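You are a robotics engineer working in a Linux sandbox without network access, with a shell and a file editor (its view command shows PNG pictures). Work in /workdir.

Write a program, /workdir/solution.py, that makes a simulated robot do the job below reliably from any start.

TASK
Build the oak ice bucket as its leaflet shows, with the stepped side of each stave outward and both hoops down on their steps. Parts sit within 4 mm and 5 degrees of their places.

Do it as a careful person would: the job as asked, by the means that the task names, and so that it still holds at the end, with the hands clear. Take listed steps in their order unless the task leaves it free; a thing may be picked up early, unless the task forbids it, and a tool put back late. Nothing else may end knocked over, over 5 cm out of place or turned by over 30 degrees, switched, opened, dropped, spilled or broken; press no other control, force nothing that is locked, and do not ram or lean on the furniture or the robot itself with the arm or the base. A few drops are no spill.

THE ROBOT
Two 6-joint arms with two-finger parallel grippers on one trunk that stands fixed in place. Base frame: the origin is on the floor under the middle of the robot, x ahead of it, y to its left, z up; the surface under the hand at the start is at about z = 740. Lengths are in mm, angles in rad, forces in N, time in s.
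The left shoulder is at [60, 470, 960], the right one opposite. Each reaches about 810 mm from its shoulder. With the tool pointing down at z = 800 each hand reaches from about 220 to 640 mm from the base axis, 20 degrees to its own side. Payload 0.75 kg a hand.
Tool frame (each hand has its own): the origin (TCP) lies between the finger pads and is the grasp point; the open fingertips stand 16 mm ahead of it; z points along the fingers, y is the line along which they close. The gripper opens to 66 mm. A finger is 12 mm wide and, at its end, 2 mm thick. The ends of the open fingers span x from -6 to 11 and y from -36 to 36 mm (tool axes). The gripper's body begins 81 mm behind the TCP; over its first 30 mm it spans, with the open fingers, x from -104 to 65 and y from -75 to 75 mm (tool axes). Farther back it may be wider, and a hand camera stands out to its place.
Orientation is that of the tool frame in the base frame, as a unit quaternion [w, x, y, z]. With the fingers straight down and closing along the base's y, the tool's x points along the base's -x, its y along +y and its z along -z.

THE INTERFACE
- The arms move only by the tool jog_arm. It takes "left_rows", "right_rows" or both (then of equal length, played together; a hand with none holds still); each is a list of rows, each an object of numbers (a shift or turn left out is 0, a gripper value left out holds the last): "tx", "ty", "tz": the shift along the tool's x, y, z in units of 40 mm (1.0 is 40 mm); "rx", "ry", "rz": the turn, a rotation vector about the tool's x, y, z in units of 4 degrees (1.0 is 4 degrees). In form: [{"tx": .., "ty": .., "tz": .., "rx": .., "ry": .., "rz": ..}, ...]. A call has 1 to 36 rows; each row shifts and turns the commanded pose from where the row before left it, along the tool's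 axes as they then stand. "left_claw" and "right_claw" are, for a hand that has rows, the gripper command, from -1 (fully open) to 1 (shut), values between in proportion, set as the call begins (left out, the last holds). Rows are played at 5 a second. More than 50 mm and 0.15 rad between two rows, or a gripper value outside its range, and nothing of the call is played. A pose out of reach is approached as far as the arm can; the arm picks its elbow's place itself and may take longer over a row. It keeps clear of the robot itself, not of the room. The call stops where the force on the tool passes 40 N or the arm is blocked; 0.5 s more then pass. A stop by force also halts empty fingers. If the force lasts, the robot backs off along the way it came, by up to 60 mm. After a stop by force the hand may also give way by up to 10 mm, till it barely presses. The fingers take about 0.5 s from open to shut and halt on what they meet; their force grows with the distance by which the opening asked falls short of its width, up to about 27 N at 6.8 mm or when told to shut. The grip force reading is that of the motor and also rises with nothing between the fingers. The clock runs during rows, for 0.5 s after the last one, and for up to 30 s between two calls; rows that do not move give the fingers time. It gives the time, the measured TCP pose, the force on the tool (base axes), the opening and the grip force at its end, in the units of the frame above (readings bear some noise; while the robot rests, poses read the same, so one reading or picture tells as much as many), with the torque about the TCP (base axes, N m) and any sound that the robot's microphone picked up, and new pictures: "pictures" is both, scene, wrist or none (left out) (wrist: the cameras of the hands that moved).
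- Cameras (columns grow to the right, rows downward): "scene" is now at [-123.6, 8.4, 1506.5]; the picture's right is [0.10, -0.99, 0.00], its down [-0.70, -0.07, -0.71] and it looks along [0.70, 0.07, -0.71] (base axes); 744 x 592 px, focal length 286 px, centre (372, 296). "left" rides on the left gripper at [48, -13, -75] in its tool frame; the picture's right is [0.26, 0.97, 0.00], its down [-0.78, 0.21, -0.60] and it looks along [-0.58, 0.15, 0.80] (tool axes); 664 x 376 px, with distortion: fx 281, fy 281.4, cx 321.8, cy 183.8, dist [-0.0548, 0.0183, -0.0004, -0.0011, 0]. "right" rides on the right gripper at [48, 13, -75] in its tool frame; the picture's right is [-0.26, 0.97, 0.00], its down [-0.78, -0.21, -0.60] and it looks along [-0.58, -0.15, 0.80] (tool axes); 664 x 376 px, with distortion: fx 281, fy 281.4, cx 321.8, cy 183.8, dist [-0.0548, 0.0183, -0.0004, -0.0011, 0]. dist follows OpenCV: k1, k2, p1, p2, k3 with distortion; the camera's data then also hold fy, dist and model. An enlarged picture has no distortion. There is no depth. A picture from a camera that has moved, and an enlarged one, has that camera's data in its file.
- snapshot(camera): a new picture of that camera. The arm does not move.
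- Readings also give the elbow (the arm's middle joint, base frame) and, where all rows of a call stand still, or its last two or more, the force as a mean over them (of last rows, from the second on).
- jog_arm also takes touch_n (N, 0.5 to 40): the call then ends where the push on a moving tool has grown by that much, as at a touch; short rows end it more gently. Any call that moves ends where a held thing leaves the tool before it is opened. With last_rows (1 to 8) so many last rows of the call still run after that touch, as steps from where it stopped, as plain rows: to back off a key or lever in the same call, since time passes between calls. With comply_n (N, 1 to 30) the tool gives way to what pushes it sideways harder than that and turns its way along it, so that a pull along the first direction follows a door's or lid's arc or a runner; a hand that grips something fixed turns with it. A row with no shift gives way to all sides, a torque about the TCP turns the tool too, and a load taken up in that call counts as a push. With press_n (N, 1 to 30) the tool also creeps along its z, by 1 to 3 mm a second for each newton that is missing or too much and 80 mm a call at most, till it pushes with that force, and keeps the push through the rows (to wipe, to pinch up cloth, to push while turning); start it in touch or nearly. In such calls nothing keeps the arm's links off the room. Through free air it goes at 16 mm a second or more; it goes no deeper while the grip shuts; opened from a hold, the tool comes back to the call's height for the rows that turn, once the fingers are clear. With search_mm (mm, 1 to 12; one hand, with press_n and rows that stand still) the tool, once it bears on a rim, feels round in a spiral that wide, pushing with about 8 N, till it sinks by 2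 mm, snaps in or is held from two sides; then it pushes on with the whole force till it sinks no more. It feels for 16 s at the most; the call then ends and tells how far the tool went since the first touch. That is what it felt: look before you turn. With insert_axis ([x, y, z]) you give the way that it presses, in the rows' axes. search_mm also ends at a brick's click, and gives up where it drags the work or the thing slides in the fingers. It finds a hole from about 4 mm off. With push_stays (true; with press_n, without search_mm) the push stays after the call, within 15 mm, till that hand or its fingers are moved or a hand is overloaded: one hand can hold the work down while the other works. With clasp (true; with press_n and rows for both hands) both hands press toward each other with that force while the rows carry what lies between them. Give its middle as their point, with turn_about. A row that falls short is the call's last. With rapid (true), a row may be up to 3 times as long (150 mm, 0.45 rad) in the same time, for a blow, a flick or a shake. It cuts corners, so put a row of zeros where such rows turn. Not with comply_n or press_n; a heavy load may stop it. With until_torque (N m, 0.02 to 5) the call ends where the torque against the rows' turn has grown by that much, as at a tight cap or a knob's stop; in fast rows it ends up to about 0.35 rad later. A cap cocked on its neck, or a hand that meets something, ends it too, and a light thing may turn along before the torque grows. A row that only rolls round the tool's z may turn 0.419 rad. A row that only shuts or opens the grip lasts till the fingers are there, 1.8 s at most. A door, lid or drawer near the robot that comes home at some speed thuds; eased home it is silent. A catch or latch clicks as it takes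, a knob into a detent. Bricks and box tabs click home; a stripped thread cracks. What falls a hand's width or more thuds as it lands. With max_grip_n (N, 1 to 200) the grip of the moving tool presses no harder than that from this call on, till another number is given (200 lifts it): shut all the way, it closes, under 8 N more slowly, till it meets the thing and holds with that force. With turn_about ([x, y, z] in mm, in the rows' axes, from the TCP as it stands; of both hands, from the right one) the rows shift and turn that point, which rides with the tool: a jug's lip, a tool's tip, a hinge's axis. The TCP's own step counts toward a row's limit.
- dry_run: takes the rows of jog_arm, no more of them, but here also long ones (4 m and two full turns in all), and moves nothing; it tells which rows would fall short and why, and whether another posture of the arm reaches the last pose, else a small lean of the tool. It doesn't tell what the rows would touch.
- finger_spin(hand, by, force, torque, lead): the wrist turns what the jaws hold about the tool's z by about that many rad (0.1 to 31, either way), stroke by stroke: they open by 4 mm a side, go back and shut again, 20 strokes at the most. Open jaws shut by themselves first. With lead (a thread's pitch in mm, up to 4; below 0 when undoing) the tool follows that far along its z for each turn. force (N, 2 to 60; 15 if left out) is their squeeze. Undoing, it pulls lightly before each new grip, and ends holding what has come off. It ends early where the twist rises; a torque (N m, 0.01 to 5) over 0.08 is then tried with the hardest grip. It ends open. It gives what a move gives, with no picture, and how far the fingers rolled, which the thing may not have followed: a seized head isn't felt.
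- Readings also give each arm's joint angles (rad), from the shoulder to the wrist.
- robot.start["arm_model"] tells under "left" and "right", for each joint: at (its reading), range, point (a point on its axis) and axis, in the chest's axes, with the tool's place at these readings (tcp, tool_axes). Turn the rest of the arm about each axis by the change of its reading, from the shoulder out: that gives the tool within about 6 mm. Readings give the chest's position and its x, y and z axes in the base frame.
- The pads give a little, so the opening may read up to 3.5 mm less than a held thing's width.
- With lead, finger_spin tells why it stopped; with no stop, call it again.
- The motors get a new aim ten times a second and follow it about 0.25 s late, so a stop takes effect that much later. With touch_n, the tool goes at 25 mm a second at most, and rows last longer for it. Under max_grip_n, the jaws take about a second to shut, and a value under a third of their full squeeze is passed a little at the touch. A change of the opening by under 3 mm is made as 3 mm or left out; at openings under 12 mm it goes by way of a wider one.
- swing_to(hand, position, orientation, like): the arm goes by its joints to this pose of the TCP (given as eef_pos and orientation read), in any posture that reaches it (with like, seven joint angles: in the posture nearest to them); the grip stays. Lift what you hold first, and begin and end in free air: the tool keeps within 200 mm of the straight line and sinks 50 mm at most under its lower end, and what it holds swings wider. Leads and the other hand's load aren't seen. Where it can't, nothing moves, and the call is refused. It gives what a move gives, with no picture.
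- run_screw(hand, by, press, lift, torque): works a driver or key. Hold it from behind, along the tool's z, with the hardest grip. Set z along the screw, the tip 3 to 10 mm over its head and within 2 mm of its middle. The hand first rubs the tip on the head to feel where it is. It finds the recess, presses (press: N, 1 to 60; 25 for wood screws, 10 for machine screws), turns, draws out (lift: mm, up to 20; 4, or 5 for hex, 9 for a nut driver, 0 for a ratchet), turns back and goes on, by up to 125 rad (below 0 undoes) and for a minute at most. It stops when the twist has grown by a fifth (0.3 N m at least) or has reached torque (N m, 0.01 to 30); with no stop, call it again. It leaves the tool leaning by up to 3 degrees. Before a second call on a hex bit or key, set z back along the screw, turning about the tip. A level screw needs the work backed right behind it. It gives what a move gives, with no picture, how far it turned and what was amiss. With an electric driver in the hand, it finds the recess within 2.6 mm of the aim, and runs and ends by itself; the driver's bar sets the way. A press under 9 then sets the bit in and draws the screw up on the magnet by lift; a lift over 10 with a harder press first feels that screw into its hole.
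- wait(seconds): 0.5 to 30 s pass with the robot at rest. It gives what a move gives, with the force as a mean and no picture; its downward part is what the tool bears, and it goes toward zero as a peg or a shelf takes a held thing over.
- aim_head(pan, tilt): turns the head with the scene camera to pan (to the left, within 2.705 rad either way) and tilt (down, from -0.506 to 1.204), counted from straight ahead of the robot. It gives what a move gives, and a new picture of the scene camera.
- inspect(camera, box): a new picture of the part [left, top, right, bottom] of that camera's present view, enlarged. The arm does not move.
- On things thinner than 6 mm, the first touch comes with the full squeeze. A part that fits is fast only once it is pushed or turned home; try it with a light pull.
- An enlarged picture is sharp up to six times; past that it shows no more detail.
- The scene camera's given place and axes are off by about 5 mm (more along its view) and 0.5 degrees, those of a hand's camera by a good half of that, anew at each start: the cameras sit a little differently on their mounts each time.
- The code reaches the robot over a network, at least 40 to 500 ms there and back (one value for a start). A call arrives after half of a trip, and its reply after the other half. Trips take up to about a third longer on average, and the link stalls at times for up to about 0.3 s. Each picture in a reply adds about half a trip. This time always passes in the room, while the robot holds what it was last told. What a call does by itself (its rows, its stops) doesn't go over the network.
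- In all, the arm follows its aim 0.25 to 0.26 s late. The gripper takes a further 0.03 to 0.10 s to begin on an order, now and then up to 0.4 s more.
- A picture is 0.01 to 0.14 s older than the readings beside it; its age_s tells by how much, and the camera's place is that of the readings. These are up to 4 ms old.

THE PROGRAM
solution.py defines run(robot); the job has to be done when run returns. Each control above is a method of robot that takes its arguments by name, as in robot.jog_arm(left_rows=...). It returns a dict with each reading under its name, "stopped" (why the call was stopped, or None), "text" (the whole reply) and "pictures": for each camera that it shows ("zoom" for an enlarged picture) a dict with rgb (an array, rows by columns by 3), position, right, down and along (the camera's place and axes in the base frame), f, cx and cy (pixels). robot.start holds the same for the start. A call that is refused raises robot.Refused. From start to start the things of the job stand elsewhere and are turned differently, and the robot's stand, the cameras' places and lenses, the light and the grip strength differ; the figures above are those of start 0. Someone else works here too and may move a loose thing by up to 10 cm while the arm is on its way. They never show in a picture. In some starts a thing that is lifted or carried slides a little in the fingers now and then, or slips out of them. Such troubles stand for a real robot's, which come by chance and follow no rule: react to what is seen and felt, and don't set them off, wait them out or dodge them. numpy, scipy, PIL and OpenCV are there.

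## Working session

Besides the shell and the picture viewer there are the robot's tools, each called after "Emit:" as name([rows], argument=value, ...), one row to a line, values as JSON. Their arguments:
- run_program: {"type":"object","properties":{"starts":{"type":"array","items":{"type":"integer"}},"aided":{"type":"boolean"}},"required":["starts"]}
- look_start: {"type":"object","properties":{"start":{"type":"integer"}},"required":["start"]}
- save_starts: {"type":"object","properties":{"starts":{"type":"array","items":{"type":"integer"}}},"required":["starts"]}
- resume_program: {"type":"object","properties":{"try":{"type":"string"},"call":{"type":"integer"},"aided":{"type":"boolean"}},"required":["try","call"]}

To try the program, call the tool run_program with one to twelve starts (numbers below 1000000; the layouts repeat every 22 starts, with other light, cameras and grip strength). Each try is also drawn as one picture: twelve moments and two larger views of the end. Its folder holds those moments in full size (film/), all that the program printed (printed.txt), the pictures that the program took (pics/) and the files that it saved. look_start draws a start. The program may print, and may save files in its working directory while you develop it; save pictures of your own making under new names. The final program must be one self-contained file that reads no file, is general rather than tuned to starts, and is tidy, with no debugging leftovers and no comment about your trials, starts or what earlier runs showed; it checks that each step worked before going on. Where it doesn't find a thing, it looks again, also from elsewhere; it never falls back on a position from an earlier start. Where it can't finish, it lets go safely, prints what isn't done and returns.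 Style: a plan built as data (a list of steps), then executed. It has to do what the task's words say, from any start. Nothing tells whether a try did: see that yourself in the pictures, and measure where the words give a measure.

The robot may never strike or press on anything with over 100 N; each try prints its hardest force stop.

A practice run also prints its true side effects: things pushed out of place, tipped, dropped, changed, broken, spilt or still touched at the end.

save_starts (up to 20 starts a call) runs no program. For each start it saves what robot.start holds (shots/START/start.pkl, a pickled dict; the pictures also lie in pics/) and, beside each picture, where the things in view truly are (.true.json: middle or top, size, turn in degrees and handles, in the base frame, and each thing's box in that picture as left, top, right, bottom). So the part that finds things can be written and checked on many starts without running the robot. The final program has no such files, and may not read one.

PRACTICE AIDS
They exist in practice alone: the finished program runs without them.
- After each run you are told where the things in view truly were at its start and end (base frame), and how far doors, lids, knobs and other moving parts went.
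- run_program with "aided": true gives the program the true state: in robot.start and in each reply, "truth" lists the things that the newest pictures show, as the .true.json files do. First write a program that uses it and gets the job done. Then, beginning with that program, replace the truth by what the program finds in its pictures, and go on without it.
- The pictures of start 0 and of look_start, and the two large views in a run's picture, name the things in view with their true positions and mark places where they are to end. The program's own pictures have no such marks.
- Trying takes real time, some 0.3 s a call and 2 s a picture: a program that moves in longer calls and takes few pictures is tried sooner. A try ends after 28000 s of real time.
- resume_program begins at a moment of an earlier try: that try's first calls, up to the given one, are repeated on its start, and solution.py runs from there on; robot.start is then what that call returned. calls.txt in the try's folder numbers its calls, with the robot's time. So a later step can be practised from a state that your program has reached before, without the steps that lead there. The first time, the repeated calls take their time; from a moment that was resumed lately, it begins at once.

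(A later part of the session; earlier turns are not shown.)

```bash
cd /workdir; cat src/p10_geometry.py src/p20_vision.py
```

```text
"""Builds the oak ice bucket: twelve staves, two hoops, the liner and the lid.

Lengths are in mm, angles in rad, poses are 4 x 4 matrices in the base frame.
"""
import itertools
from dataclasses import dataclass, field

import cv2
import numpy as np
from scipy.spatial import ConvexHull
from scipy.spatial.transform import Rotation

# ---------------------------------------------------------------- geometry

UP = np.array([0.0, 0.0, 1.0])


def rot(vector):
    return cv2.Rodrigues(np.asarray(vector, float))[0]


def rot_x(angle):
    return rot([angle, 0, 0])


def rot_y(angle):
    return rot([0, angle, 0])


def rot_z(angle):
    return rot([0, 0, angle])


def rotvec(R):
    return Rotation.from_matrix(R).as_rotvec()


def frame(R=None, origin=(0, 0, 0)):
    T = np.eye(4)
    T[:3, 3] = origin
    if R is not None:
        T[:3, :3] = R
    return T


def shift(x=0.0, y=0.0, z=0.0):
    return frame(None, (x, y, z))


def inv(T):
    return frame(T[:3, :3].T, -T[:3, :3].T @ T[:3, 3])


def apply(T, points):
    return np.asarray(points, float) @ T[:3, :3].T + T[:3, 3]


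def norm(v):
    return np.linalg.norm(v, axis=-1)


def unit(v):
    v = np.asarray(v, float)
    return v / norm(v)[..., None]


def heading(v):
    return np.arctan2(v[1], v[0])


def nudge(T, x):
    """Poses shifted by x[:3] and turned about their origins by x[3:], in base axes."""
    T = T.copy()
    T[..., :3, 3] += x[..., :3]
    T[..., :3, :3] = Rotation.from_rotvec(x[..., 3:]).as_matrix() @ T[..., :3, :3]
    return T


def difference(A, B):
    """The nudge that takes pose A to pose B."""
    return np.r_[B[:3, 3] - A[:3, 3], rotvec(B[:3, :3] @ A[:3, :3].T)]


def between(A, B, step=12.0, turn=0.06):
    """Poses along the straight way from A (left out) to B."""
    d = difference(A, B)
    count = max(1, int(np.ceil(max(norm(d[:3]) / step, norm(d[3:]) / turn))))
    return [nudge(A, d * i / count) for i in range(1, count + 1)]


def adjust(misfits, prior, tolerances):
    """The unknowns, about as large as `prior`, that make the misfits small; outliers count little."""
    x = np.zeros(len(prior))
    for tolerance in tolerances:
        error = np.ravel(misfits(x * prior))
        J = np.array([np.ravel(misfits((x + 1e-4 * step) * prior)) - error for step in np.eye(len(x))]) / 1e-4
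        weighted = J / (1 + (error / tolerance) ** 2)
        x -= np.linalg.solve(weighted @ J.T + np.eye(len(x)), weighted @ error + x)
    return x * prior


def ring(radius, z, count=48):
    angles = np.linspace(0, 2 * np.pi, count + 1)
    return np.c_[radius * np.cos(angles), radius * np.sin(angles), np.full(count + 1, z)]


def corners(x, y, z):
    return np.array(list(itertools.product(x, y, z)), float)


# -------------------------------------------------------------- kinematics

SIDE = {"left": 1, "right": -1}
UPPER_ARM, ELBOW_BEND, FOREARM, HAND = np.hypot(60, 300), np.arctan2(60, 300), 300.0, 200.0
JOINT_LOW = np.array([-3.05, -1.81, 0.035, -3.05, -1.83, -3.05])
JOINT_HIGH = np.array([3.05, 1.22, 3.10, 3.05, 2.19, 3.05])


def shoulder(side):
    return np.array([60.0, 470.0 * side, 960.0])


def chain(side, q):
    """The tool's pose, and a point and the axis of each joint."""
    base = shoulder(side)
    R1 = rot_z(-side * q[0])
    R2 = R1 @ rot_y(q[1])
    R3 = R2 @ rot_y(q[2] - np.pi / 2)
    R4 = R3 @ rot_x(-side * q[3])
    R5 = R4 @ rot_y(q[4])
    R6 = R5 @ rot_x(-side * q[5])
    elbow = base + R2 @ [60, 0, 300]
    wrist = elbow + FOREARM * R3[:, 0]
    tool = frame(np.array([-R6[:, 2], R6[:, 1], R6[:, 0]]).T, wrist + HAND * R6[:, 0])
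    axes = [-side * R1[:, 2], R1[:, 1], R1[:, 1], -side * R3[:, 0], R4[:, 1], -side * R5[:, 0]]
    return tool, np.array([base, base, elbow, wrist, wrist, wrist]), np.array(axes)


def forward(side, q):
    return chain(side, q)[0]


def postures(side, T):
    """All joint angles, elbow up, that put the tool at T."""
    d = T[:3, 3] - HAND * T[:3, 2] - shoulder(side)
    reach = norm(d)
    if not 120 < reach < UPPER_ARM + FOREARM - 0.2:
        return []
    waist = heading(d)
    lift = (np.pi / 2 - np.arctan2(d[2], np.hypot(d[0], d[1])) - ELBOW_BEND
            - np.arccos((UPPER_ARM ** 2 + reach ** 2 - FOREARM ** 2) / (2 * UPPER_ARM * reach)))
    elbow = np.arccos((reach ** 2 - UPPER_ARM ** 2 - FOREARM ** 2) / (2 * UPPER_ARM * FOREARM)) + ELBOW_BEND
    M = (rot_z(waist) @ rot_y(lift + elbow - np.pi / 2)).T @ (T[:3, [2, 1, 0]] * [1, 1, -1])
    found = [np.array([-side * waist, lift, elbow,
                       -side * np.arctan2(flip * M[1, 0], -flip * M[2, 0]),
                       flip * np.arccos(min(1.0, max(-1.0, M[0, 0]))),
                       -side * np.arctan2(flip * M[0, 1], flip * M[0, 2])]) for flip in (1, -1)]
    return [q for q in found if (q > JOINT_LOW).all() and (q < JOINT_HIGH).all()]


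def nearest_posture(side, T, like):
    return min(postures(side, T), key=lambda q: np.abs(q - like).sum(), default=None)


def gravity_torque(side, q):
    """Rough torque of the arm's own weight about each joint, in N m."""
    tool, points, axes = chain(side, q)
    links = [(0.8, (points[1] + points[2]) / 2, 2), (0.7, (points[2] + points[3]) / 2, 3),
             (0.8, apply(tool, [-12, 0, -120]), 6)]
    torque = np.zeros(6)
    for mass, centre, count in links:
        lever = centre - points[:count]
        torque[:count] += 9.81e-3 * mass * (lever[:, 0] * axes[:count, 1] - lever[:, 1] * axes[:count, 0])
    return torque
from p10_geometry import *
# ------------------------------------------------------------ edge matching

BINS = 16


def edge_kernel(angle):
    y, x = np.mgrid[-7:8, -7:8]
    across = x * np.cos(angle) + y * np.sin(angle)
    along = y * np.cos(angle) - x * np.sin(angle)
    kernel = across * np.exp(-0.5 * (across / 0.8) ** 2 - 0.5 * (along / 2.6) ** 2)
    return np.float32(kernel / (kernel * across).sum())


KERNELS = [edge_kernel(k * np.pi / BINS) for k in range(BINS)]


def peak_offset(before, peak, after):
    return 0.5 * (before - after) / np.minimum(before - 2 * peak + after, -1e-9)


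def given_pose(picture):
    U, _, V = np.linalg.svd(np.c_[picture["right"], picture["down"], picture["along"]])
    return frame(U @ V, picture["position"])


class Camera:
    """A pinhole camera at a pose."""

    def __init__(self, picture, pose):
        self.height, self.width = picture["rgb"].shape[:2]
        self.f = picture["f"]
        self.centre = np.array([picture["cx"], picture["cy"]]) - 0.5
        self.pose = pose

    @property
    def eye(self):
        return self.pose[:3, 3]

    def project(self, points):
        X = apply(inv(self.pose), points)
        return X[..., :2] / np.maximum(X[..., 2:], 5) * self.f + self.centre

    def rays(self, pixels):
        flat = (np.asarray(pixels) - self.centre) / self.f
        return unit(np.concatenate([flat, np.ones(flat.shape[:-1] + (1,))], -1) @ self.pose[:3, :3].T)

    def on_plane(self, pixels, z):
        rays = self.rays(pixels)
        return self.eye + rays * ((z - self.eye[2]) / np.minimum(rays[..., 2], -1e-3))[..., None]

    def scale(self, point):
        """Pixels to the millimetre at a point."""
        return self.f / ((point - self.eye) @ self.pose[:3, 2])

    def outline(self, hulls):
        """Mask of what these convex bodies cover."""
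        mask = np.zeros((self.height, self.width), np.uint8)
        for hull in hulls:
            depth = (hull - self.eye) @ self.pose[:3, 2]
            near, far = hull[depth < 8], hull[depth >= 8]
            if len(far):
                share = (8 - depth[depth < 8, None]) / (depth[depth >= 8] - depth[depth < 8, None])
                cut = near[:, None] + share[..., None] * (far - near[:, None])
                pixels = np.clip(self.project(np.r_[far, cut.reshape(-1, 3)]), -3e4, 3e4)
                cv2.fillConvexPoly(mask, np.int32(cv2.convexHull(np.float32(pixels)) * 8), 1, shift=3)
        return mask > 0


class View(Camera):
    """An undistorted picture reduced to its sharp edges; `hiders` are bodies to leave out."""

    def __init__(self, picture, pose, hiders=()):
        super().__init__(picture, pose)
        self.rgb = picture["rgb"]
        self.given = given_pose(picture)
        self.hidden = self.outline(hiders)
        self._find_edges()
        self._index_edges()

    def _find_edges(self):
        grey = np.sqrt(np.float32(self.rgb) @ np.float32([0.35, 0.5, 0.15]) + 12)
        response = np.array([cv2.filter2D(grey, -1, kernel) for kernel in KERNELS])
        noise = 1.48 * np.median(np.abs(response[2::4, ::3, ::3]))
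        strong = np.maximum(response.max(0), -response.min(0)) > max(2 * noise, 0.02)
        y, x = np.array(np.nonzero((strong & ~self.hidden)[5:-5, 5:-5])) + 5
        size = np.abs(response[:, y, x])
        k, n = size.argmax(0), np.arange(len(x))
        peak, sign = size[k, n], np.sign(response[k, y, x])
        angle = (k + peak_offset(size[k - 1, n], peak, size[(k + 1) % BINS, n])) * np.pi / BINS

        def beside(across, along=0):
            u = x + across * np.cos(angle) - along * np.sin(angle)
            v = y + across * np.sin(angle) + along * np.cos(angle)
            i, j = v.astype(int), u.astype(int)
            u, v = u - j, v - i
            return sign * ((response[k, i, j] * (1 - u) + response[k, i, j + 1] * u) * (1 - v)
                           + (response[k, i + 1, j] * (1 - u) + response[k, i + 1, j + 1] * u) * v)

        before, after = beside(-1), beside(1)
        crest = (peak >= before) & (peak > after)
        x, y, k, peak, sign, angle, before, after = (
            a[crest] for a in (x, y, k, peak, sign, angle, before, after))
        flanks = np.array([beside(-2.2), beside(2.2)])
        sharpness = (peak - np.maximum(0, np.minimum(flanks, peak).mean(0))) / np.hypot(2.6 * noise, 0.07)
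        halo = (flanks.min(0) < -3.5 * peak) | (np.minimum(beside(0, -3), beside(0, 3)) < 0.25 * peak)
        weight = sharpness ** 3 / (1 + sharpness ** 3) * ~halo
        keep = np.nonzero(weight > max(0.35, np.sort(weight)[-60000:].min(initial=1)))[0]
        normal = np.c_[np.cos(angle), np.sin(angle)]
        place = np.c_[x, y] + normal * peak_offset(before, peak, after)[:, None]
        # Edge 0 stands for "none near".
        self.pixel = np.r_[[[0, 0]], np.c_[x, y][keep]]
        self.place = np.float32(np.r_[[[-999, -999]], place[keep]])
        self.normal = np.float32(np.r_[[[1, 0]], normal[keep]])
        self.angle, self.weight, self.contrast = (
            np.float32(np.r_[0, a[keep]]) for a in (angle % np.pi, weight, peak))

    def _index_edges(self):
        self.nearest = np.zeros((BINS, self.height, self.width), np.uint16)
        self.density = np.zeros((BINS, self.height // 4 + 1, self.width // 4 + 1), np.float32)
        for k in range(BINS):
            alike = np.abs((self.angle * BINS / np.pi - k + BINS / 2) % BINS - BINS / 2) < 1.25
            alike[0] = True
            edges = np.nonzero(alike)[0]
            x, y = self.pixel[edges].T
            blank = np.ones((self.height, self.width), np.uint8)
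            blank[y, x] = 0
            labels = cv2.distanceTransformWithLabels(blank, cv2.DIST_L2, 3, labelType=cv2.DIST_LABEL_PIXEL)[1]
            self.nearest[k] = np.r_[0, edges][labels]
            np.add.at(self.density[k], (y // 4, x // 4), self.weight[edges] / 16)
            self.density[k] = cv2.GaussianBlur(self.density[k], (0, 0), 2.5)


class Shape:
    """Samples along a solid's edges, with a table of the directions from which each is seen.

    A line is (points, window); a window (nx, ny, nz, low, high) limits the cosine between
    that normal and the way to the eye. Edges that fall within `merge` mm count as one.
    """

    def __init__(self, lines, hulls, step=4.0, merge=0.0):
        samples, windows = [], []
        for points, window in lines:
            for a, b in itertools.pairwise(np.array(points, float)):
                count = max(1, round(norm(b - a) / step))
                samples += [np.r_[a + (b - a) * (i + 0.5) / count, unit(b - a), norm(b - a) / count]
                            for i in range(count)]
                windows += [window or (0, 0, 0, -1, 1)] * count
        samples, windows = np.float32(samples), np.float32(windows)
        self.points, self.tangents, self.lengths = samples[:, :3].copy(), samples[:, 3:6].copy(), samples[:, 6]
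        self.hulls = [np.array(hull, float) for hull in hulls]
        turn, tilt = (np.mgrid[-36:36, 0:60].reshape(2, -1) + 0.5) * [[np.pi / 36], [np.pi / 60]]
        ways = np.float32(np.c_[np.cos(turn) * np.sin(tilt), np.sin(turn) * np.sin(tilt), np.cos(tilt)])
        facing = ways @ windows[:, :3].T
        seen = (facing > windows[:, 3]) & (facing < windows[:, 4])
        for hull in self.hulls:
            seen &= self._misses(hull, ways)
        self.seen = np.float32(seen)
        if merge:
            self.seen /= 1 + self._doubles(ways, step, merge)
        self.seen = np.float16(self.seen)

    def _misses(self, hull, ways):
        enter = np.full((len(ways), len(self.points)), 0.3, np.float32)
        leave = np.full_like(enter, 1e4)
        for plane in np.float32(np.unique(ConvexHull(hull).equations.round(4), axis=0)):
            slope = ways @ plane[:3]
            slope[np.abs(slope) < 1e-5] = 1e-5
            cross = -(self.points @ plane[:3] + plane[3] + 0.12) / slope[:, None]
            enter[slope < 0] = np.maximum(enter[slope < 0], cross[slope < 0])
            leave[slope > 0] = np.minimum(leave[slope > 0], cross[slope > 0])
        return enter >= leave

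    def _doubles(self, ways, step, merge):
        apart = self.points[:, None] - self.points
        along = np.abs((apart * self.tangents).sum(2))
        i, j = np.nonzero((np.abs(self.tangents @ self.tangents.T) > 0.9) & (along < 0.75 * step)
                          & (norm(apart) < 40) & (norm(np.cross(apart, self.tangents)) > 0.3))
        doubles = np.zeros_like(self.seen)
        for a, b in zip(i, j):
            gap = (ways @ np.cross(self.tangents[a], apart[a, b])) ** 2
            gap /= np.maximum(1 - (ways @ self.tangents[a]) ** 2, 1e-3)
            overlap = min(1, 0.35 * (self.lengths[a] + self.lengths[b]) / (along[a, b] + 0.5 * step))
            doubles[:, a] += self.seen[:, b] * np.exp(-gap / merge ** 2) * overlap
        return doubles

    def visible(self, eyes):
        d = eyes[:, None] - self.points
        turn = np.minimum((np.arctan2(d[..., 1], d[..., 0]) + np.pi) * (36 / np.pi), 71).astype(int)
        tilt = np.minimum(np.arctan2(np.hypot(d[..., 0], d[..., 1]), d[..., 2]) * (60 / np.pi), 59).astype(int)
        return np.float32(self.seen[turn * 60 + tilt, np.arange(len(self.points))])

    def placed(self, T):
        return [apply(T, hull) for hull in self.hulls]


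class Match:
    """A shape at n poses, projected into a view; each sample paired with the nearest like edge."""

    def __init__(self, view, shape, poses):
        self.view = view
        M = np.float32(inv(view.pose) @ poses)
        back = M[:, :3, :3].transpose(0, 2, 1)
        self.lever = shape.points @ back
        X, D = self.lever + M[:, None, :3, 3], shape.tangents @ back
        depth = np.maximum(X[..., 2], 10)
        self.u, self.v, self.scale = X[..., 0] / depth, X[..., 1] / depth, np.float32(view.f) / depth
        du, dv = D[..., 0] - self.u * D[..., 2], D[..., 1] - self.v * D[..., 2]
        length = np.hypot(du, dv) + 1e-6
        self.nx, self.ny = -dv / length, du / length
        self.x = self.u * np.float32(view.f) + np.float32(view.centre[0])
        self.y = self.v * np.float32(view.f) + np.float32(view.centre[1])
        i = np.clip(self.y + 0.5, 0, view.height - 1).astype(int)
        j = np.clip(self.x + 0.5, 0, view.width - 1).astype(int)
        k = np.rint(np.arctan2(self.ny, self.nx) * (BINS / np.pi)).astype(int) % BINS
        self.cell = k, i // 4, j // 4
        self.visible = shape.visible(-(back @ M[:, :3, 3:])[..., 0])
        inside = (i > 5) & (i < view.height - 6) & (j > 5) & (j < view.width - 6) & ~view.hidden[i, j]
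        self.length = self.visible * inside * shape.lengths * np.minimum(length, 1)
        edge = view.nearest[k, i, j]
        dx, dy = view.place[edge, 0] - self.x, view.place[edge, 1] - self.y
        self.error = dx * self.nx + dy * self.ny
        self.miss = self.error ** 2 + 0.5 * np.maximum(np.abs(dy * self.nx - dx * self.ny) - 1.5, 0) ** 2
        self.strength = view.weight[edge]

    def normal_equations(self, sigma):
        """Robust least squares for a nudge of each pose, with edges trusted to sigma mm."""
        variance = np.maximum((sigma * self.scale) ** 2, 0.6)
        weight = 0.1 * self.length * self.strength / variance / (1 + self.miss / variance) ** 2
        slope = np.stack([self.nx, self.ny, -self.nx * self.u - self.ny * self.v], -1) * self.scale[..., None]
        R = np.float32(self.view.pose[:3, :3].T)
        J = np.concatenate([slope @ R, np.cross(self.lever, slope) @ R], -1)
        weighted = (J * weight[..., None]).transpose(0, 2, 1)
        return weighted @ J, (weighted @ self.error[..., None])[..., 0]

    def hits(self, sigma):
        return self.strength * np.exp(-0.5 * self.miss / np.maximum(sigma * self.scale, 0.7) ** 2)

    def score(self, sigma):
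        """Log odds that the edges come from the shape and not from chance."""
        chance = np.minimum(self.view.density[self.cell] * 2.5 * np.maximum(sigma * self.scale, 0.7) + 0.06, 1)
        return (self.length * np.log(0.45 + 0.55 * self.hits(sigma) / chance)).sum(-1)


LOOSE = (6, 6, 6, 0.15, 0.15, 0.15)
FINE = (2, 1.2, 0.8, 0.5, 0.4, 0.3)


def refine(views, shape, poses, sigmas=FINE, freedom=LOOSE):
    for sigma in sigmas:
        H, b = np.diag(1 / np.square(freedom)), 0
        for view in views:
            dH, db = Match(view, shape, poses).normal_equations(sigma)
            H, b = H + dH, b + db
        poses = nudge(poses, np.linalg.solve(H, b[..., None])[..., 0])
    return poses


def score(views, shape, poses, sigma=0.4):
    return sum(Match(view, shape, poses).score(sigma) for view in views)


def fit(views, shape, guess, spread, tries=24, rounds=2, freedom=LOOSE):
    """The best pose within about `spread` of the guess, and its score."""
    rng = np.random.default_rng(0)
    for n in range(rounds):
        jumps = rng.normal(size=(tries, 6)) * spread * np.linspace(0, 1, tries)[:, None] / (1 + n)
        poses = refine(views, shape, nudge(np.repeat(guess[None], tries, 0), jumps), freedom=freedom)
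        scores = score(views, shape, poses)
        guess = poses[scores.argmax()]
    return guess, scores.max()
```

```bash
cd /workdir; cat src/p30_parts.py src/p40_robot.py
```

```text
from p20_vision import *
# ------------------------------------------------------------------- parts

TABLE_Z = 740.0
BOTTOM_HEIGHT = 26.0
SLOT_RING = 62.0
SLOTS = 12
STAVE_HALF = 62.0
SHOULDER = -48.2
STAVE_BACK = 58.95
STAVE_WEDGE = np.radians(14.7)
STAVE_PROFILE = [(71.9, SHOULDER), (71.9, -30.1), (69.0, -30.1), (69.0, 29.9),
                 (66.0, 29.9), (66.0, 58.0), (63.5, STAVE_HALF)]
TENON = (-8.75, 8.75), (-3.25, 3.25), (-STAVE_HALF, SHOULDER)


def box_edges(x, y, z):
    round_trip = [[x[0], y[0]], [x[1], y[0]], [x[1], y[1]], [x[0], y[1]], [x[0], y[0]]]
    return ([([p + [h] for p in round_trip], None) for h in z]
            + [([p + [z[0]], p + [z[1]]], None) for p in round_trip[:4]])


def stave_solid(pieces=4):
    """x runs across the stave, y to its stepped side, z from the tenon to the top."""
    def point(radius, side, z):
        return [radius * np.sin(side * STAVE_WEDGE), radius * np.cos(side * STAVE_WEDGE) - SLOT_RING, z]

    def arc(radius, z):
        return [point(radius, side, z) for side in np.linspace(-1, 1, pieces + 1)]

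    def back(z):
        return [point(STAVE_BACK, side, z) for side in (-1, 1)]

    rim = STAVE_PROFILE + [(STAVE_BACK, STAVE_HALF), (STAVE_BACK, SHOULDER), STAVE_PROFILE[0]]
    lines = [(arc(*p), None) for p in STAVE_PROFILE] + [(back(z), None) for z in (STAVE_HALF, SHOULDER)]
    lines += [([point(r, side, z) for r, z in rim], None) for side in (-1, 1)] + box_edges(*TENON)
    lines += [(back(STAVE_PROFILE[n][1]), (0, -1, 0, 0.2, 2)) for n in (2, 4)]
    hulls = [corners(*TENON)]
    for n in (0, 2, 4):
        for side in (-0.67, -0.33, 0, 0.33, 0.67):
            grazing = np.sin(side * STAVE_WEDGE), np.cos(side * STAVE_WEDGE), 0, -0.043, 0.043
            lines.append(([point(r, side, z) for r, z in STAVE_PROFILE[n:n + 2]], grazing))
        section = [(STAVE_PROFILE[n][0], SHOULDER)] + STAVE_PROFILE[n + 1:n + 3]
        hulls.append(sum((arc(*p) for p in section), []) + back(SHOULDER) + back(section[-1][1]))
    return lines, hulls


def long_edges(lines, hulls):
    return [([a, b], window) for points, window in lines for a, b in itertools.pairwise(points)
            if norm(np.subtract(a, b)) > 6], hulls


def bottom_solid():
    """The origin is the middle of the top face; slot 0 lies along x."""
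    slot = np.array(box_edges((SLOT_RING - 3.65, SLOT_RING + 3.65), (-9.25, 9.25), (0, 0))[0][0])
    lines = [(slot @ rot_z(k * 2 * np.pi / SLOTS).T, None) for k in range(SLOTS)]
    wood, foot = [(73.5, 0), (73.5, -16)], [(76, -16), (76, -BOTTOM_HEIGHT)]
    return (lines + [(ring(*r), None) for r in wood + foot],
            [np.concatenate([ring(*r) for r in rings]) for rings in (wood, foot)])


STAVE = Shape(*stave_solid(), merge=1.3)
STAVE_SKETCH = Shape(*long_edges(*stave_solid(2)), step=13.0, merge=2.5)
BOTTOM = Shape(*bottom_solid(), step=6.0)


def seat(bottom, slot):
    """The pose of a stave that is home in this slot."""
    return bottom @ frame(rot_z(slot * 2 * np.pi / SLOTS - np.pi / 2)) @ shift(0, SLOT_RING, -SHOULDER)


def round_centres(view, rings, count, cell=2.0):
    """Likely middles (x, y) of level circles, given as (radius, z), best first."""
    votes = np.zeros((600, 900), np.float32)
    corner = np.array([0.0, -900.0])
    tangent = view.normal[:, ::-1] * [-1, 1]
    for radius, z in rings:
        at = view.on_plane(view.place, z)[:, :2]
        along = view.on_plane(view.place + tangent, z)[:, :2] - at
        for sense in (-1, 1):
            spot = np.rint((at + sense * radius * unit(along)[:, ::-1] * [-1, 1] - corner) / cell).astype(int)
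            inside = ((spot >= 0) & (spot < votes.shape)).all(1)
            np.add.at(votes, tuple(spot[inside].T), (view.weight * np.minimum(norm(along), 2))[inside])
    votes = cv2.GaussianBlur(votes, (0, 0), 1.5) - cv2.GaussianBlur(votes, (0, 0), 5)
    peaks = np.argwhere(votes == cv2.dilate(votes, np.ones((9, 9))))
    return peaks[np.argsort(-votes[tuple(peaks.T)])[:count]] * cell + corner


def slot_spots(view, scale):
    """Pixels at the middles of small dark patches."""
    grey = cv2.GaussianBlur(np.float32(view.rgb).mean(2), (0, 0), 1)
    around = cv2.morphologyEx(grey, cv2.MORPH_CLOSE, np.ones((int(12 * scale) | 1,) * 2))
    _, _, stats, middles = cv2.connectedComponentsWithStats(np.uint8((grey < 0.65 * around) & ~view.hidden))
    area = stats[:, cv2.CC_STAT_AREA] / scale ** 2
    return middles[(area > 20) & (area < 260)]


def on_slot_spots(view, centre):
    """The bottom's pose from the dark patches that form a ring about this point, or None."""
    spots = slot_spots(view, max(0.3, view.scale(centre)))
    out = (view.on_plane(spots, centre[2]) - centre).T
    near = np.abs(np.hypot(out[0], out[1]) - SLOT_RING) < 12
    if near.sum() < 6:
        return None
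    pitch = 2 * np.pi / SLOTS
    angles = heading(out[:, near])
    yaw = np.angle(np.exp(1j * SLOTS * angles).sum()) / SLOTS
    slots = ring(SLOT_RING, 0, SLOTS)[np.rint((angles - yaw) / pitch).astype(int) % SLOTS]
    guess = frame(rot_z(yaw), centre)
    return nudge(guess, adjust(lambda x: view.project(apply(nudge(guess, x), slots)) - spots[near],
                               np.array([20, 20, 20, 0.1, 0.1, 0.1]), (20, 8, 4, 2, 2)))


def find_bottom(view):
    """The bottom's pose and score, in a view whose own pose may be some degrees off."""
    top = TABLE_Z + BOTTOM_HEIGHT
    centres = round_centres(view, [(73.5, top), (SLOT_RING + 3.65, top), (SLOT_RING - 3.65, top)], 6)
    guesses = [on_slot_spots(view, np.r_[centre, top]) for centre in centres]
    fits = [fit([view], BOTTOM, guess, [1.5, 1.5, 3, 0.02, 0.02, 0.01]) for guess in guesses if guess is not None]
    return max(fits, key=lambda found: found[1], default=(None, 0))
from p30_parts import *
# -------------------------------------------------------------- the robot

DOWN = np.diag([-1.0, 1.0, -1.0])
OPEN = 66.0


class Trouble(Exception):
    """A step did not go as planned."""


def finger_hulls(width, margin=0.0):
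    """The two fingers in the tool frame, at this opening."""
    m = margin
    finger = np.r_[corners((-4 - m, 8 + m), (-m, 2 + m), (16 + m,)),
                   corners((-22 - m, 21 + m), (-m, 29 + m), (-48, -81))] + [0, width / 2, 0]
    return [finger, finger * [1, -1, 1]]


def body_hulls(side):
    """The hand without its fingers, in the tool frame: rail, cameras and wrist."""
    return [corners((-22, 22), (-64, 64), (-106, -78)),
            corners((-106, -22), (-23, 23), (-142, -90)),
            corners((22, 66), (-13 * side - 14, -13 * side + 14), (-104, -68)),
            corners((-32, 32), (-32, 32), (-225, -106))]


def mean_pose(poses):
    return frame(Rotation.from_matrix([T[:3, :3] for T in poses]).mean().as_matrix(),
                 np.mean([T[:3, 3] for T in poses], 0))


class Arm:
    """One arm: its calibration, its friction, and where it is and was told to be."""

    def __init__(self, name, start):
        self.name, self.side = name, SIDE[name]
        self.read(start)
        self.offset = np.zeros(6)
        self.given_mount = inv(forward(self.side, self.reading)) @ given_pose(start["pictures"][name])
        self.mount = self.given_mount
        self.command = forward(self.side, self.reading)
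        self.goal = self.reading.copy()
        self.trend = np.zeros(6)
        self.bias = np.zeros(6)
        self.lag = np.radians([0.1, 0.9, 0.4, 0.3, 0.3, 0.35])
        self.sag = np.radians([0, -0.3, -0.1, 0, 0, 0])

    def read(self, reply):
        self.reading = np.delete(np.array(reply[self.name + "_joint angles"], float), 2)
        self.width = reply[self.name + "_grip_width"]
        self.force = np.array(reply[self.name + "_force"])

    @property
    def joints(self):
        return self.reading + self.offset

    @property
    def pose(self):
        return forward(self.side, self.joints)

    def camera_pose(self, reading, given):
        """The true pose of the hand camera; its given pose is finer than the joint readings."""
        fine = inv(forward(self.side, reading) @ self.given_mount) @ given
        return forward(self.side, reading + self.offset) @ self.mount @ fine

    def solve(self, T, like=None):
        return nearest_posture(self.side, T, self.goal if like is None else like)

    def lead(self, q):
        """The commanded pose that brings the joints from the last goal to q, against their friction."""
        self.trend = np.clip(self.trend + (q - self.goal) / 0.002, -1, 1)
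        self.goal = q
        extra = self.bias + self.lag * self.trend + self.sag * gravity_torque(self.side, q)
        return forward(self.side, q - self.offset + extra)

    def tool_for_view(self, eye, target, down):
        """The tool pose that shows the target above the fingers, seen from the eye."""
        z = unit(target - eye)
        y = unit(down - z * (z @ down))
        return frame(np.array([np.cross(y, z), y, z]).T @ rot_x(-0.28), eye) @ inv(self.mount)


def row(A, B):
    """The row from pose A toward pose B, rounded as the robot takes it, and the pose it leads to."""
    step = inv(A) @ B
    values = np.r_[step[:3, 3] / 40, rotvec(step[:3, :3]) / np.radians(4)].round(2)
    return (dict(zip(("tx", "ty", "tz", "rx", "ry", "rz"), values.tolist())),
            A @ frame(rot(values[3:] * np.radians(4)), values[:3] * 40))


def joint_way(side, start, end, step=32.0):
    """Joint angles from start (left out) to end, in steps that suit one row each."""
    count = max(1, int(np.ceil(np.abs(end - start).max() / 0.17)))
    while True:
        way = np.linspace(start, end, count + 1)
        poses = [forward(side, q) for q in way]
        worst = max(max(norm(d[:3]) / step, norm(d[3:]) / 0.11)
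                    for d in itertools.starmap(difference, itertools.pairwise(poses)))
        if worst <= 1:
            return list(way[1:])
        count = int(np.ceil(count * worst))


class Rig:
    """The robot, moved and read in true coordinates."""

    def __init__(self, robot):
        self.robot = robot
        self.reply = robot.start
        self.arms = {name: Arm(name, robot.start) for name in SIDE}
        self.left, self.right = self.arms.values()
        self.pictures = dict(robot.start["pictures"])
        self.head_error = np.eye(4)

    def call(self, control, **arguments):
        self.reply = getattr(self.robot, control)(**arguments)
        for arm in self.arms.values():
            arm.read(self.reply)
        return self.reply

    def send(self, commands, settle=2, **options):
        """Plays commanded poses, one list for each arm; gives the reason for a stop, if any."""
        ways = {arm: [P for A, B in itertools.pairwise([arm.command] + poses) for P in between(A, B, 48, 0.145)]
                for arm, poses in commands.items()}
        length = max(map(len, ways.values())) + settle
        for first in range(0, length, 36):
            rows = {arm.name + "_rows": [] for arm in ways}
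            for arm, way in ways.items():
                for n in range(first, min(first + 36, length)):
                    values, arm.command = row(arm.command, way[min(n, len(way) - 1)])
                    rows[arm.name + "_rows"].append(values)
            if self.call("jog_arm", **rows, **options)["stopped"]:
                for arm in ways:
                    self.resync(arm)
                return self.reply["stopped"]
        return None

    def resync(self, arm):
        """After a stop the robot has set its command to where the tool got."""
        arm.goal = arm.joints
        arm.command = forward(arm.side, arm.reading)

    def anchor(self, arm, q):
        """Goes to nearby joint angles by an absolute command, which ends all drift."""
        arm.command = arm.lead(q)
        x, y, z, w = Rotation.from_matrix(arm.command[:3, :3]).as_quat().tolist()
        self.call("swing_to", hand=arm.name, position=arm.command[:3, 3].tolist(), orientation=[w, x, y, z],
                  like=np.insert(q - arm.offset, 2, 0).tolist())

    def follow(self, ways, **options):
        return self.send({arm: [arm.lead(q) for q in way] for arm, way in ways.items()}, **options)

    def swing(self, goals, **options):
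        return self.follow({arm: joint_way(arm.side, arm.goal, q) for arm, q in goals.items()}, **options)

    def straight(self, arm, T, step=12.0, **options):
        way = [arm.goal]
        for P in between(forward(arm.side, arm.goal), T, step):
            way.append(arm.solve(P, way[-1]))
            if way[-1] is None:
                raise Trouble("a straight move leaves the arm's reach")
        return self.follow({arm: way[1:]}, **options)

    def grip(self, arm, width, **options):
        claw = {arm.name + "_claw": float(np.clip(1 - 2 * width / OPEN, -1, 1))}
        return self.send({arm: [arm.command]}, **claw, **options)

    def turn_head(self, pan, tilt):
        self.pictures["scene"] = self.call("aim_head", pan=float(pan), tilt=float(tilt))["pictures"]["scene"]

    def camera(self, name):
        """The named camera as it stands, with its whole field."""
        picture = self.pictures[name]
        if name == "scene":
            return Camera(picture, given_pose(picture) @ self.head_error)
        return Camera(picture, self.arms[name].pose @ self.arms[name].mount)

    def look(self, name, points, hiders=()):
        """An enlarged view that takes in these points."""
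        camera = self.camera(name)
        size = np.array([camera.width, camera.height])
        pixels = np.clip(camera.project(points), 0, size)
        half = size / 2 * np.clip((np.ptp(pixels, axis=0) / size).max(), 1 / 6, 1)
        middle = np.clip((pixels.min(0) + pixels.max(0)) / 2, half, size - half)
        box = np.rint(np.r_[middle - half, middle + half]).astype(int).tolist()
        picture = self.robot.inspect(camera=name, box=box)["pictures"]["zoom"]
        if name == "scene":
            return View(picture, given_pose(picture) @ self.head_error, hiders)
        arm = self.arms[name]
        return View(picture, arm.camera_pose(arm.reading, given_pose(picture)), hiders)


def calibrate(sightings, guess):
    """Finds joint offsets and camera mounts from sightings of the bottom; gives its pose and the misfit.

    A sighting is (arm, joint reading, given camera pose, the bottom's pose in the camera).
    """
    arms = list(dict.fromkeys(arm for arm, *_ in sightings))
    for arm in arms:
        arm.given_mount = mean_pose([inv(forward(arm.side, reading)) @ given
                                     for owner, reading, given, _ in sightings if owner is arm])
    prior = np.r_[np.tile([0.03, 0.01, 0.01, 0.06, 0.06, 0.06, 2.5, 2.5, 2.5, 0.005, 0.005, 0.005], len(arms)),
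                  30, 30, 0.5, 0.001, 0.001, 1]

    def misfits(x):
        for n, arm in enumerate(arms):
            arm.offset = x[12 * n:12 * n + 6].copy()
            arm.mount = nudge(arm.given_mount, x[12 * n + 6:12 * n + 12])
        bottom = nudge(guess, x[-6:])
        errors = np.array([difference(bottom, arm.camera_pose(reading, given) @ seen)
                           for arm, reading, given, seen in sightings])
        errors[:, 5] = (errors[:, 5] + np.pi / SLOTS) % (2 * np.pi / SLOTS) - np.pi / SLOTS
        return errors / [0.4, 0.4, 0.4, 0.005, 0.005, 0.003]

    x = adjust(misfits, prior, (100, 20, 6, 3, 3, 3))
    return nudge(guess, x[-6:]), np.abs(misfits(x)).max(1)
```

```bash
cd /workdir; cat dev/exp.py dev/dbg.py dev/show.py; cat solution.py
```

```text
from dbg import *
from p40_robot import *
def parkq(arm): return arm.solve(frame(DOWN,[300,540*arm.side,1100]))
def cyl(c,r,z0,z1): return np.r_[ring(r,z0,8),ring(r,z1,8)]+[c[0],c[1],0]
class Rec(Rig):
    def __init__(s,robot): super().__init__(robot); s.log=[]; s.moves=[]; s.truth=robot.start.get('truth')
    def call(s,c,**a):
        r=super().call(c,**a)
        s.moves.append(dict(c=c,t=r['t'],stop=r['stopped'],**{n:(x.command.copy(),x.reading.copy(),x.goal.copy(),x.trend.copy(),np.r_[x.force,r[n+'_torque']]) for n,x in s.arms.items()})); return r
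    def keep(s,v,tag,**k):
        s.log.append(dict(tag=tag,pic=dict(rgb=v.rgb,f=v.f,cx=v.centre[0]+.5,cy=v.centre[1]+.5),pose=v.pose,given=v.given,tools={n:a.pose for n,a in s.arms.items()},widths={n:a.width for n,a in s.arms.items()},**k)); return v
    def save(s): pickle.dump((s.log,s.moves,{n:(a.offset,a.mount) for n,a in s.arms.items()}),open('log.pkl','wb'))
def setup(robot,n=8):
    g=Rec(robot); rng=np.random.default_rng(1)
    for a in g.arms.values(): g.anchor(a,a.goal)
    g.swing({a:parkq(a) for a in g.arms.values()}); g.turn_head(.1,.8); g.truth=g.reply.get('truth')
    v=g.look('scene',cyl([490,10],260,740,770)); B,s=find_bottom(v)
    sv=g.look('scene',cyl(B[:3,3],100,740,770)); Bs,s=find_bottom(sv); B=frame(rot_z(heading(Bs[:,0])),[*Bs[:2,3],766])
    S=[]
    for a in g.arms.values():
        C=[]
        while len(C)<120:
            l=rng.uniform(0,1.0); az,a2=rng.uniform(-3.2,3.2,2); eye=B[:3,3]+rng.uniform(230,380)*np.array([np.sin(l)*np.cos(az),np.sin(l)*np.sin(az),np.cos(l)])
            P=a.tool_for_view(eye,B[:3,3],np.array([np.cos(a2),np.sin(a2),0]))
            if P[2,3]>940 and P[0,3]<540 and P[2,2]<-.1: C+=[q for q in postures(a.side,P) if abs(q[3])<1.55 and .4<q[2]<2.6 and abs(q[4])>.2 and abs(q[5])<2.6]
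        def J(q):
            T,P,A=chain(a.side,q); cam=T@a.mount
            j=np.c_[np.r_[np.cross(A,B[:3,3]-P).T,A.T*100]*.05,np.r_[T[:3,:3],np.zeros((3,3))]*2.5,np.r_[np.cross(T[:3,:3].T,B[:3,3]-cam[:3,3]).T,T[:3,:3]*100]*.005,np.eye(6)[:,[0,1,5]]*20]/.4
            return j.T@j
        Js=[J(q) for q in C]; H=np.eye(15); pick=[]
        for k in range(n):
            i=int(np.argmax([np.linalg.slogdet(H+j)[1] for j in Js])); H=H+Js.pop(i); pick.append(C.pop(i))
        while pick:
            q=pick.pop(int(np.argmin([np.abs(q-a.goal).max() for q in pick])))
            way=joint_way(a.side,a.goal,q)
            if min(forward(a.side,w)[2,3] for w in way)<920 or max(forward(a.side,w)[0,3] for w in way)>570: g.swing({a:a.solve(frame(DOWN,[380,200*a.side,1050]))})
            g.swing({a:q}); v=g.look(a.name,cyl(B[:3,3],105,740,790)); T,s=find_bottom(v)
            if s>600: S.append((a,a.reading,v.given,inv(v.pose)@T))
        g.swing({a:parkq(a)})
    t=time.time(); B,mis=calibrate(S,B); print('cal',len(S),mis.round(1),desc(B),'%.1fs'%(time.time()-t),'t=%.0f'%g.reply['t'])
    for a in g.arms.values(): print(a.name,np.degrees(a.offset),a.mount[:3,3],a.given_mount[:3,3]); a.goal=a.goal+a.offset
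    k=np.round((heading(B[:,0])-heading(Bs[:,0]))/(np.pi/6)); g.head_error=inv(sv.given)@B@inv(Bs@frame(rot_z(k*np.pi/6)))@sv.pose
    print('head',dd(difference(np.eye(4),g.head_error)))
    return g,B
def hand(a,m=1.5,body=True): return [apply(a.pose,h) for h in finger_hulls(a.width,m)+(body_hulls(a.side) if body else [])]
def servo(g,a,n=3,tol=1.2,gain=.8):
    for i in range(n):
        if norm(apply(a.pose,[0,0,50])-apply(forward(a.side,a.goal),[0,0,50]))<tol: break
        a.bias+=(a.goal-a.joints)*gain; g.follow({a:[a.goal]})
def hiders(g,name): return sum((hand(a,body=a.name!=name) for a in g.arms.values()),[])
def stave_pts(T,m=12): return apply(T,corners((-18-m,18+m),(-5-m,10+m),(-62-m,62+m)))
class Counting:
    def __init__(s,robot): s._r=robot; s.n=0; s.start=robot.start; s.Refused=robot.Refused
    def __getattr__(s,k):
        f=getattr(s._r,k)
        def call(**a): s.n+=1; return f(**a)
        return call
def checkpoint(g,name,*extra):
    r,l,m=g.robot,g.log,g.moves; g.robot=None; g.log=[]; g.moves=[]
    pickle.dump((g,extra),open(f'/workdir/dev/cp_{name}.pkl','wb')); g.robot,g.log,g.moves=r,l,m; print('checkpoint',name,'call',r.n,'t',g.reply['t'])
def restore(robot,name):
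    g,extra=pickle.load(open(f'/workdir/dev/cp_{name}.pkl','rb')); g.robot=robot; return (g,*extra)
def take_standing(g,B,depth=10,tilt=0):
    L=g.left; c=B[:3,3]
    t=min((t for t in g.truth if t['name']=='oak stave' and t['tilt']<3 and t['centre'][2]>805),key=lambda t:t['centre'][0])
    S=frame(rot_z(np.radians(t['yaw']+180)),t['centre']+(c-g.truth[0]['centre'])*[1,1,0])
    G=min((frame(rot_y(tilt)@DOWN@rot_z(r),[0,-.5,62-depth]) for r in (0,np.pi)),key=lambda G:abs(L.solve(S@G)[5]))@shift(-2,0,0)
    g.swing({L:L.solve(shift(z=70)@S@G)},left_claw=0.1); servo(g,L)
    vv=[g.look(n,stave_pts(S),hiders(g,n)) for n in ('left','scene')]; S1,s=fit(vv,STAVE,S,[2,2,2,.02,.02,.03],tries=60); print('fit',dd(difference(S,S1)),int(s))
    g.straight(L,shift(z=30)@S1@G); servo(g,L); g.straight(L,S1@G,step=6); servo(g,L)
    g.grip(L,0); g.follow({L:[L.goal]*3}); H=inv(L.pose)@S1
    g.straight(L,shift(z=30)@S1@G,step=6); print('lift',L.force); g.straight(L,shift(z=150)@S1@G); assert L.width>4
    return H

def peck_trial(g,L,B,H,k,al,be,sx,sy,tries=6):
    home=seat(B,k); tipf=shift(z=-62); mouth=home@shift(z=SHOULDER); rng=np.random.default_rng(k)
    lean=frame(rot(np.radians([-sy*al,sx*be,0]))); low=-apply(lean,corners((-8.75,8.75),(-3.25,3.25),(0,)))[:,2].min()
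    aimx=sx*8.75*(np.sin(np.radians(be))*np.tan(np.radians(be)))
    def tool(z,l=lean): return mouth@shift(aimx,0,z+low)@l@inv(tipf)@inv(H)
    def measure(S):
        v=g.look(L.name,np.r_[stave_pts(S),cyl(B[:3,3],80,766,767)],hiders(g,L.name)); g.keep(v,'ins',S=S,B=B); tool_=v.pose@inv(L.mount); S=tool_@H
        h=v.hidden.copy(); v.hidden=h|v.outline(STAVE.placed(S)); Bv,s=fit([v],BOTTOM,B,[1,1,1,.005,.005,.005],rounds=1); v.hidden=h
        S=fit([v],STAVE,S,[1,1,1,.01,.01,.01])[0]
        return B@inv(Bv)@S,inv(tool_)@S
    def err(S): return (inv(mouth)@S@tipf)[:3,3]-[aimx,0,low]
    if any(L.solve(T) is None or L.solve(T)[2]>2.8 for T in (tool(45),tool(-14,np.eye(4)))): print('unreachable',k); return H
    g.swing({L:L.solve(tool(60))}); g.anchor(L,L.goal); g.straight(L,tool(35),step=6); t0=g.reply['t']
    S,H=measure(L.pose@H); d=difference(S@inv(H),tool(35)); C=nudge(L.command,d); C=shift(z=-32)@C
    side=unit(np.cross(UP,C[:3,3]-shoulder(L.side))); print(k,(al,be),end=' '); n=0
    for it in range(14):
        A=shift(*side*3+[0,0,22])@C; g.send({L:[A,A]+between(A,shift(z=12)@C,3)+between(shift(z=12)@C,C,2)})
        S,H=measure(L.pose@H); e=err(S); print(e.round(1),end='')
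        ok=abs(e[0])<.45+.05*be and abs(e[1])<.4 and e[2]<5
        if ok:
            z0=L.pose[2,3]; D=shift(z=-e[2]-7)@C; g.send({L:between(C,D,1.5)}); sunk=z0-L.pose[2,3]-e[2]; print(' push %.1f'%sunk,end=' '); n+=1
            if sunk<3:
                w=mouth[:3,:3]; g.send({L:[shift(*w@[r*np.cos(a),r*np.sin(a),0])@D for a,r in zip(np.arange(17)*np.pi/4,[1,2,2,2,3,3,3,3,4,4,4,4,4,4,3,2,0])]}); sunk=z0-L.pose[2,3]-e[2]; print('wiggle %.1f'%sunk,end=' ')
            if sunk>=3:
                E=shift(z=-12)@mouth@inv(lean)@inv(mouth)@D; g.send({L:between(D,E,2,.02)}); S,_=measure(L.pose@H); print('HOME',(inv(home)@S)[:3,3].round(1),L.force,end=' '); g.send({L:between(E,shift(z=40)@E,3)}); break
            g.send({L:between(D,A,4)},settle=0)
        C=shift(*mouth[:3,:3]@(-(e-[0,0,3])*[.8,.8,.6]))@C
    print('%.0fs'%(g.reply['t']-t0)); L.goal=L.joints; g.straight(L,shift(z=30)@L.pose); assert L.width>4
    return H
import sys; sys.path.insert(0,'/workdir/src')
import pickle,time
from p20_vision import *
from show import sheet
np.set_printoptions(precision=2,suppress=True,linewidth=200)
COL=[(0,255,0),(0,255,255),(255,0,255),(255,255,255),(0,90,255),(255,0,0)]
def draw(view,items,scale=1,labels=None):
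    im=cv2.resize(view.rgb,None,fx=scale,fy=scale,interpolation=cv2.INTER_CUBIC)
    h=cv2.resize(np.uint8(view.hidden),im.shape[1::-1],interpolation=cv2.INTER_NEAREST)>0; im[h]=im[h]*[1,.8,1]+[0,50,0]
    for n,(shape,T) in enumerate(items):
        m=Match(view,shape,T[None])
        for x,y,nx,ny,w in zip(m.x[0],m.y[0],m.nx[0],m.ny[0],m.length[0]):
            if w>0: cv2.line(im,tuple(np.int32((np.array([x-ny,y+nx])+.5)*scale*8-4)),tuple(np.int32((np.array([x+ny,y-nx])+.5)*scale*8-4)),COL[n%6],1,cv2.LINE_AA,3)
        if labels: cv2.putText(im,str(labels[n]),tuple(np.int32(view.project(T[:3,3])*scale)-[12,0]),0,.45,(0,0,0),1)
    return im
def desc(T): return '%s yaw %.0f tilt %.0f ny %.2f'%(T[:3,3].round(1),np.degrees(np.arctan2(T[1,0],T[0,0])),np.degrees(np.arccos(np.clip(T[2,2],-1,1))),T[2,1])
def dd(x): return np.r_[x[:3],np.degrees(x[3:])].round(1)
import glob,json
def loadpic(f):
    p=json.load(open(f[:-3]+'json')); p['rgb']=cv2.imread(f)[:,:,::-1].copy(); return p
def logview(l,hiders=()):
    G=l['given']; return View(dict(l['pic'],right=G[:3,0],down=G[:3,1],along=G[:3,2],position=G[:3,3]),l['pose'],hiders)
import cv2,numpy as np
def sheet(ims,cols,name='/workdir/pics/a.png',scale=1.0):
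    H=max(i.shape[0] for i in ims); W=max(i.shape[1] for i in ims)
    rows=-(-len(ims)//cols); S=np.zeros((rows*H,cols*W,3),np.uint8)
    for k,i in enumerate(ims):
        if i.ndim==2: i=np.dstack([i]*3)
        S[k//cols*H:k//cols*H+i.shape[0],k%cols*W:k%cols*W+i.shape[1]]=i[:,:,::-1]
    if scale!=1: S=cv2.resize(S,None,fx=scale,fy=scale,interpolation=cv2.INTER_AREA if scale<1 else cv2.INTER_CUBIC)
    cv2.imwrite(name,S)
import sys; sys.path.insert(0,'/workdir/dev')
from exp import *
def run(robot):
    g,B,H=restore(robot,'a'); L=g.left
    try:
        for n,k in enumerate([3,5,7,4,6,8,5,3]):
            H=peck_trial(g,L,B,H,k,0,(0,7)[n%2],(1,1,-1,-1)[n%4],1)
    finally: g.save()
```

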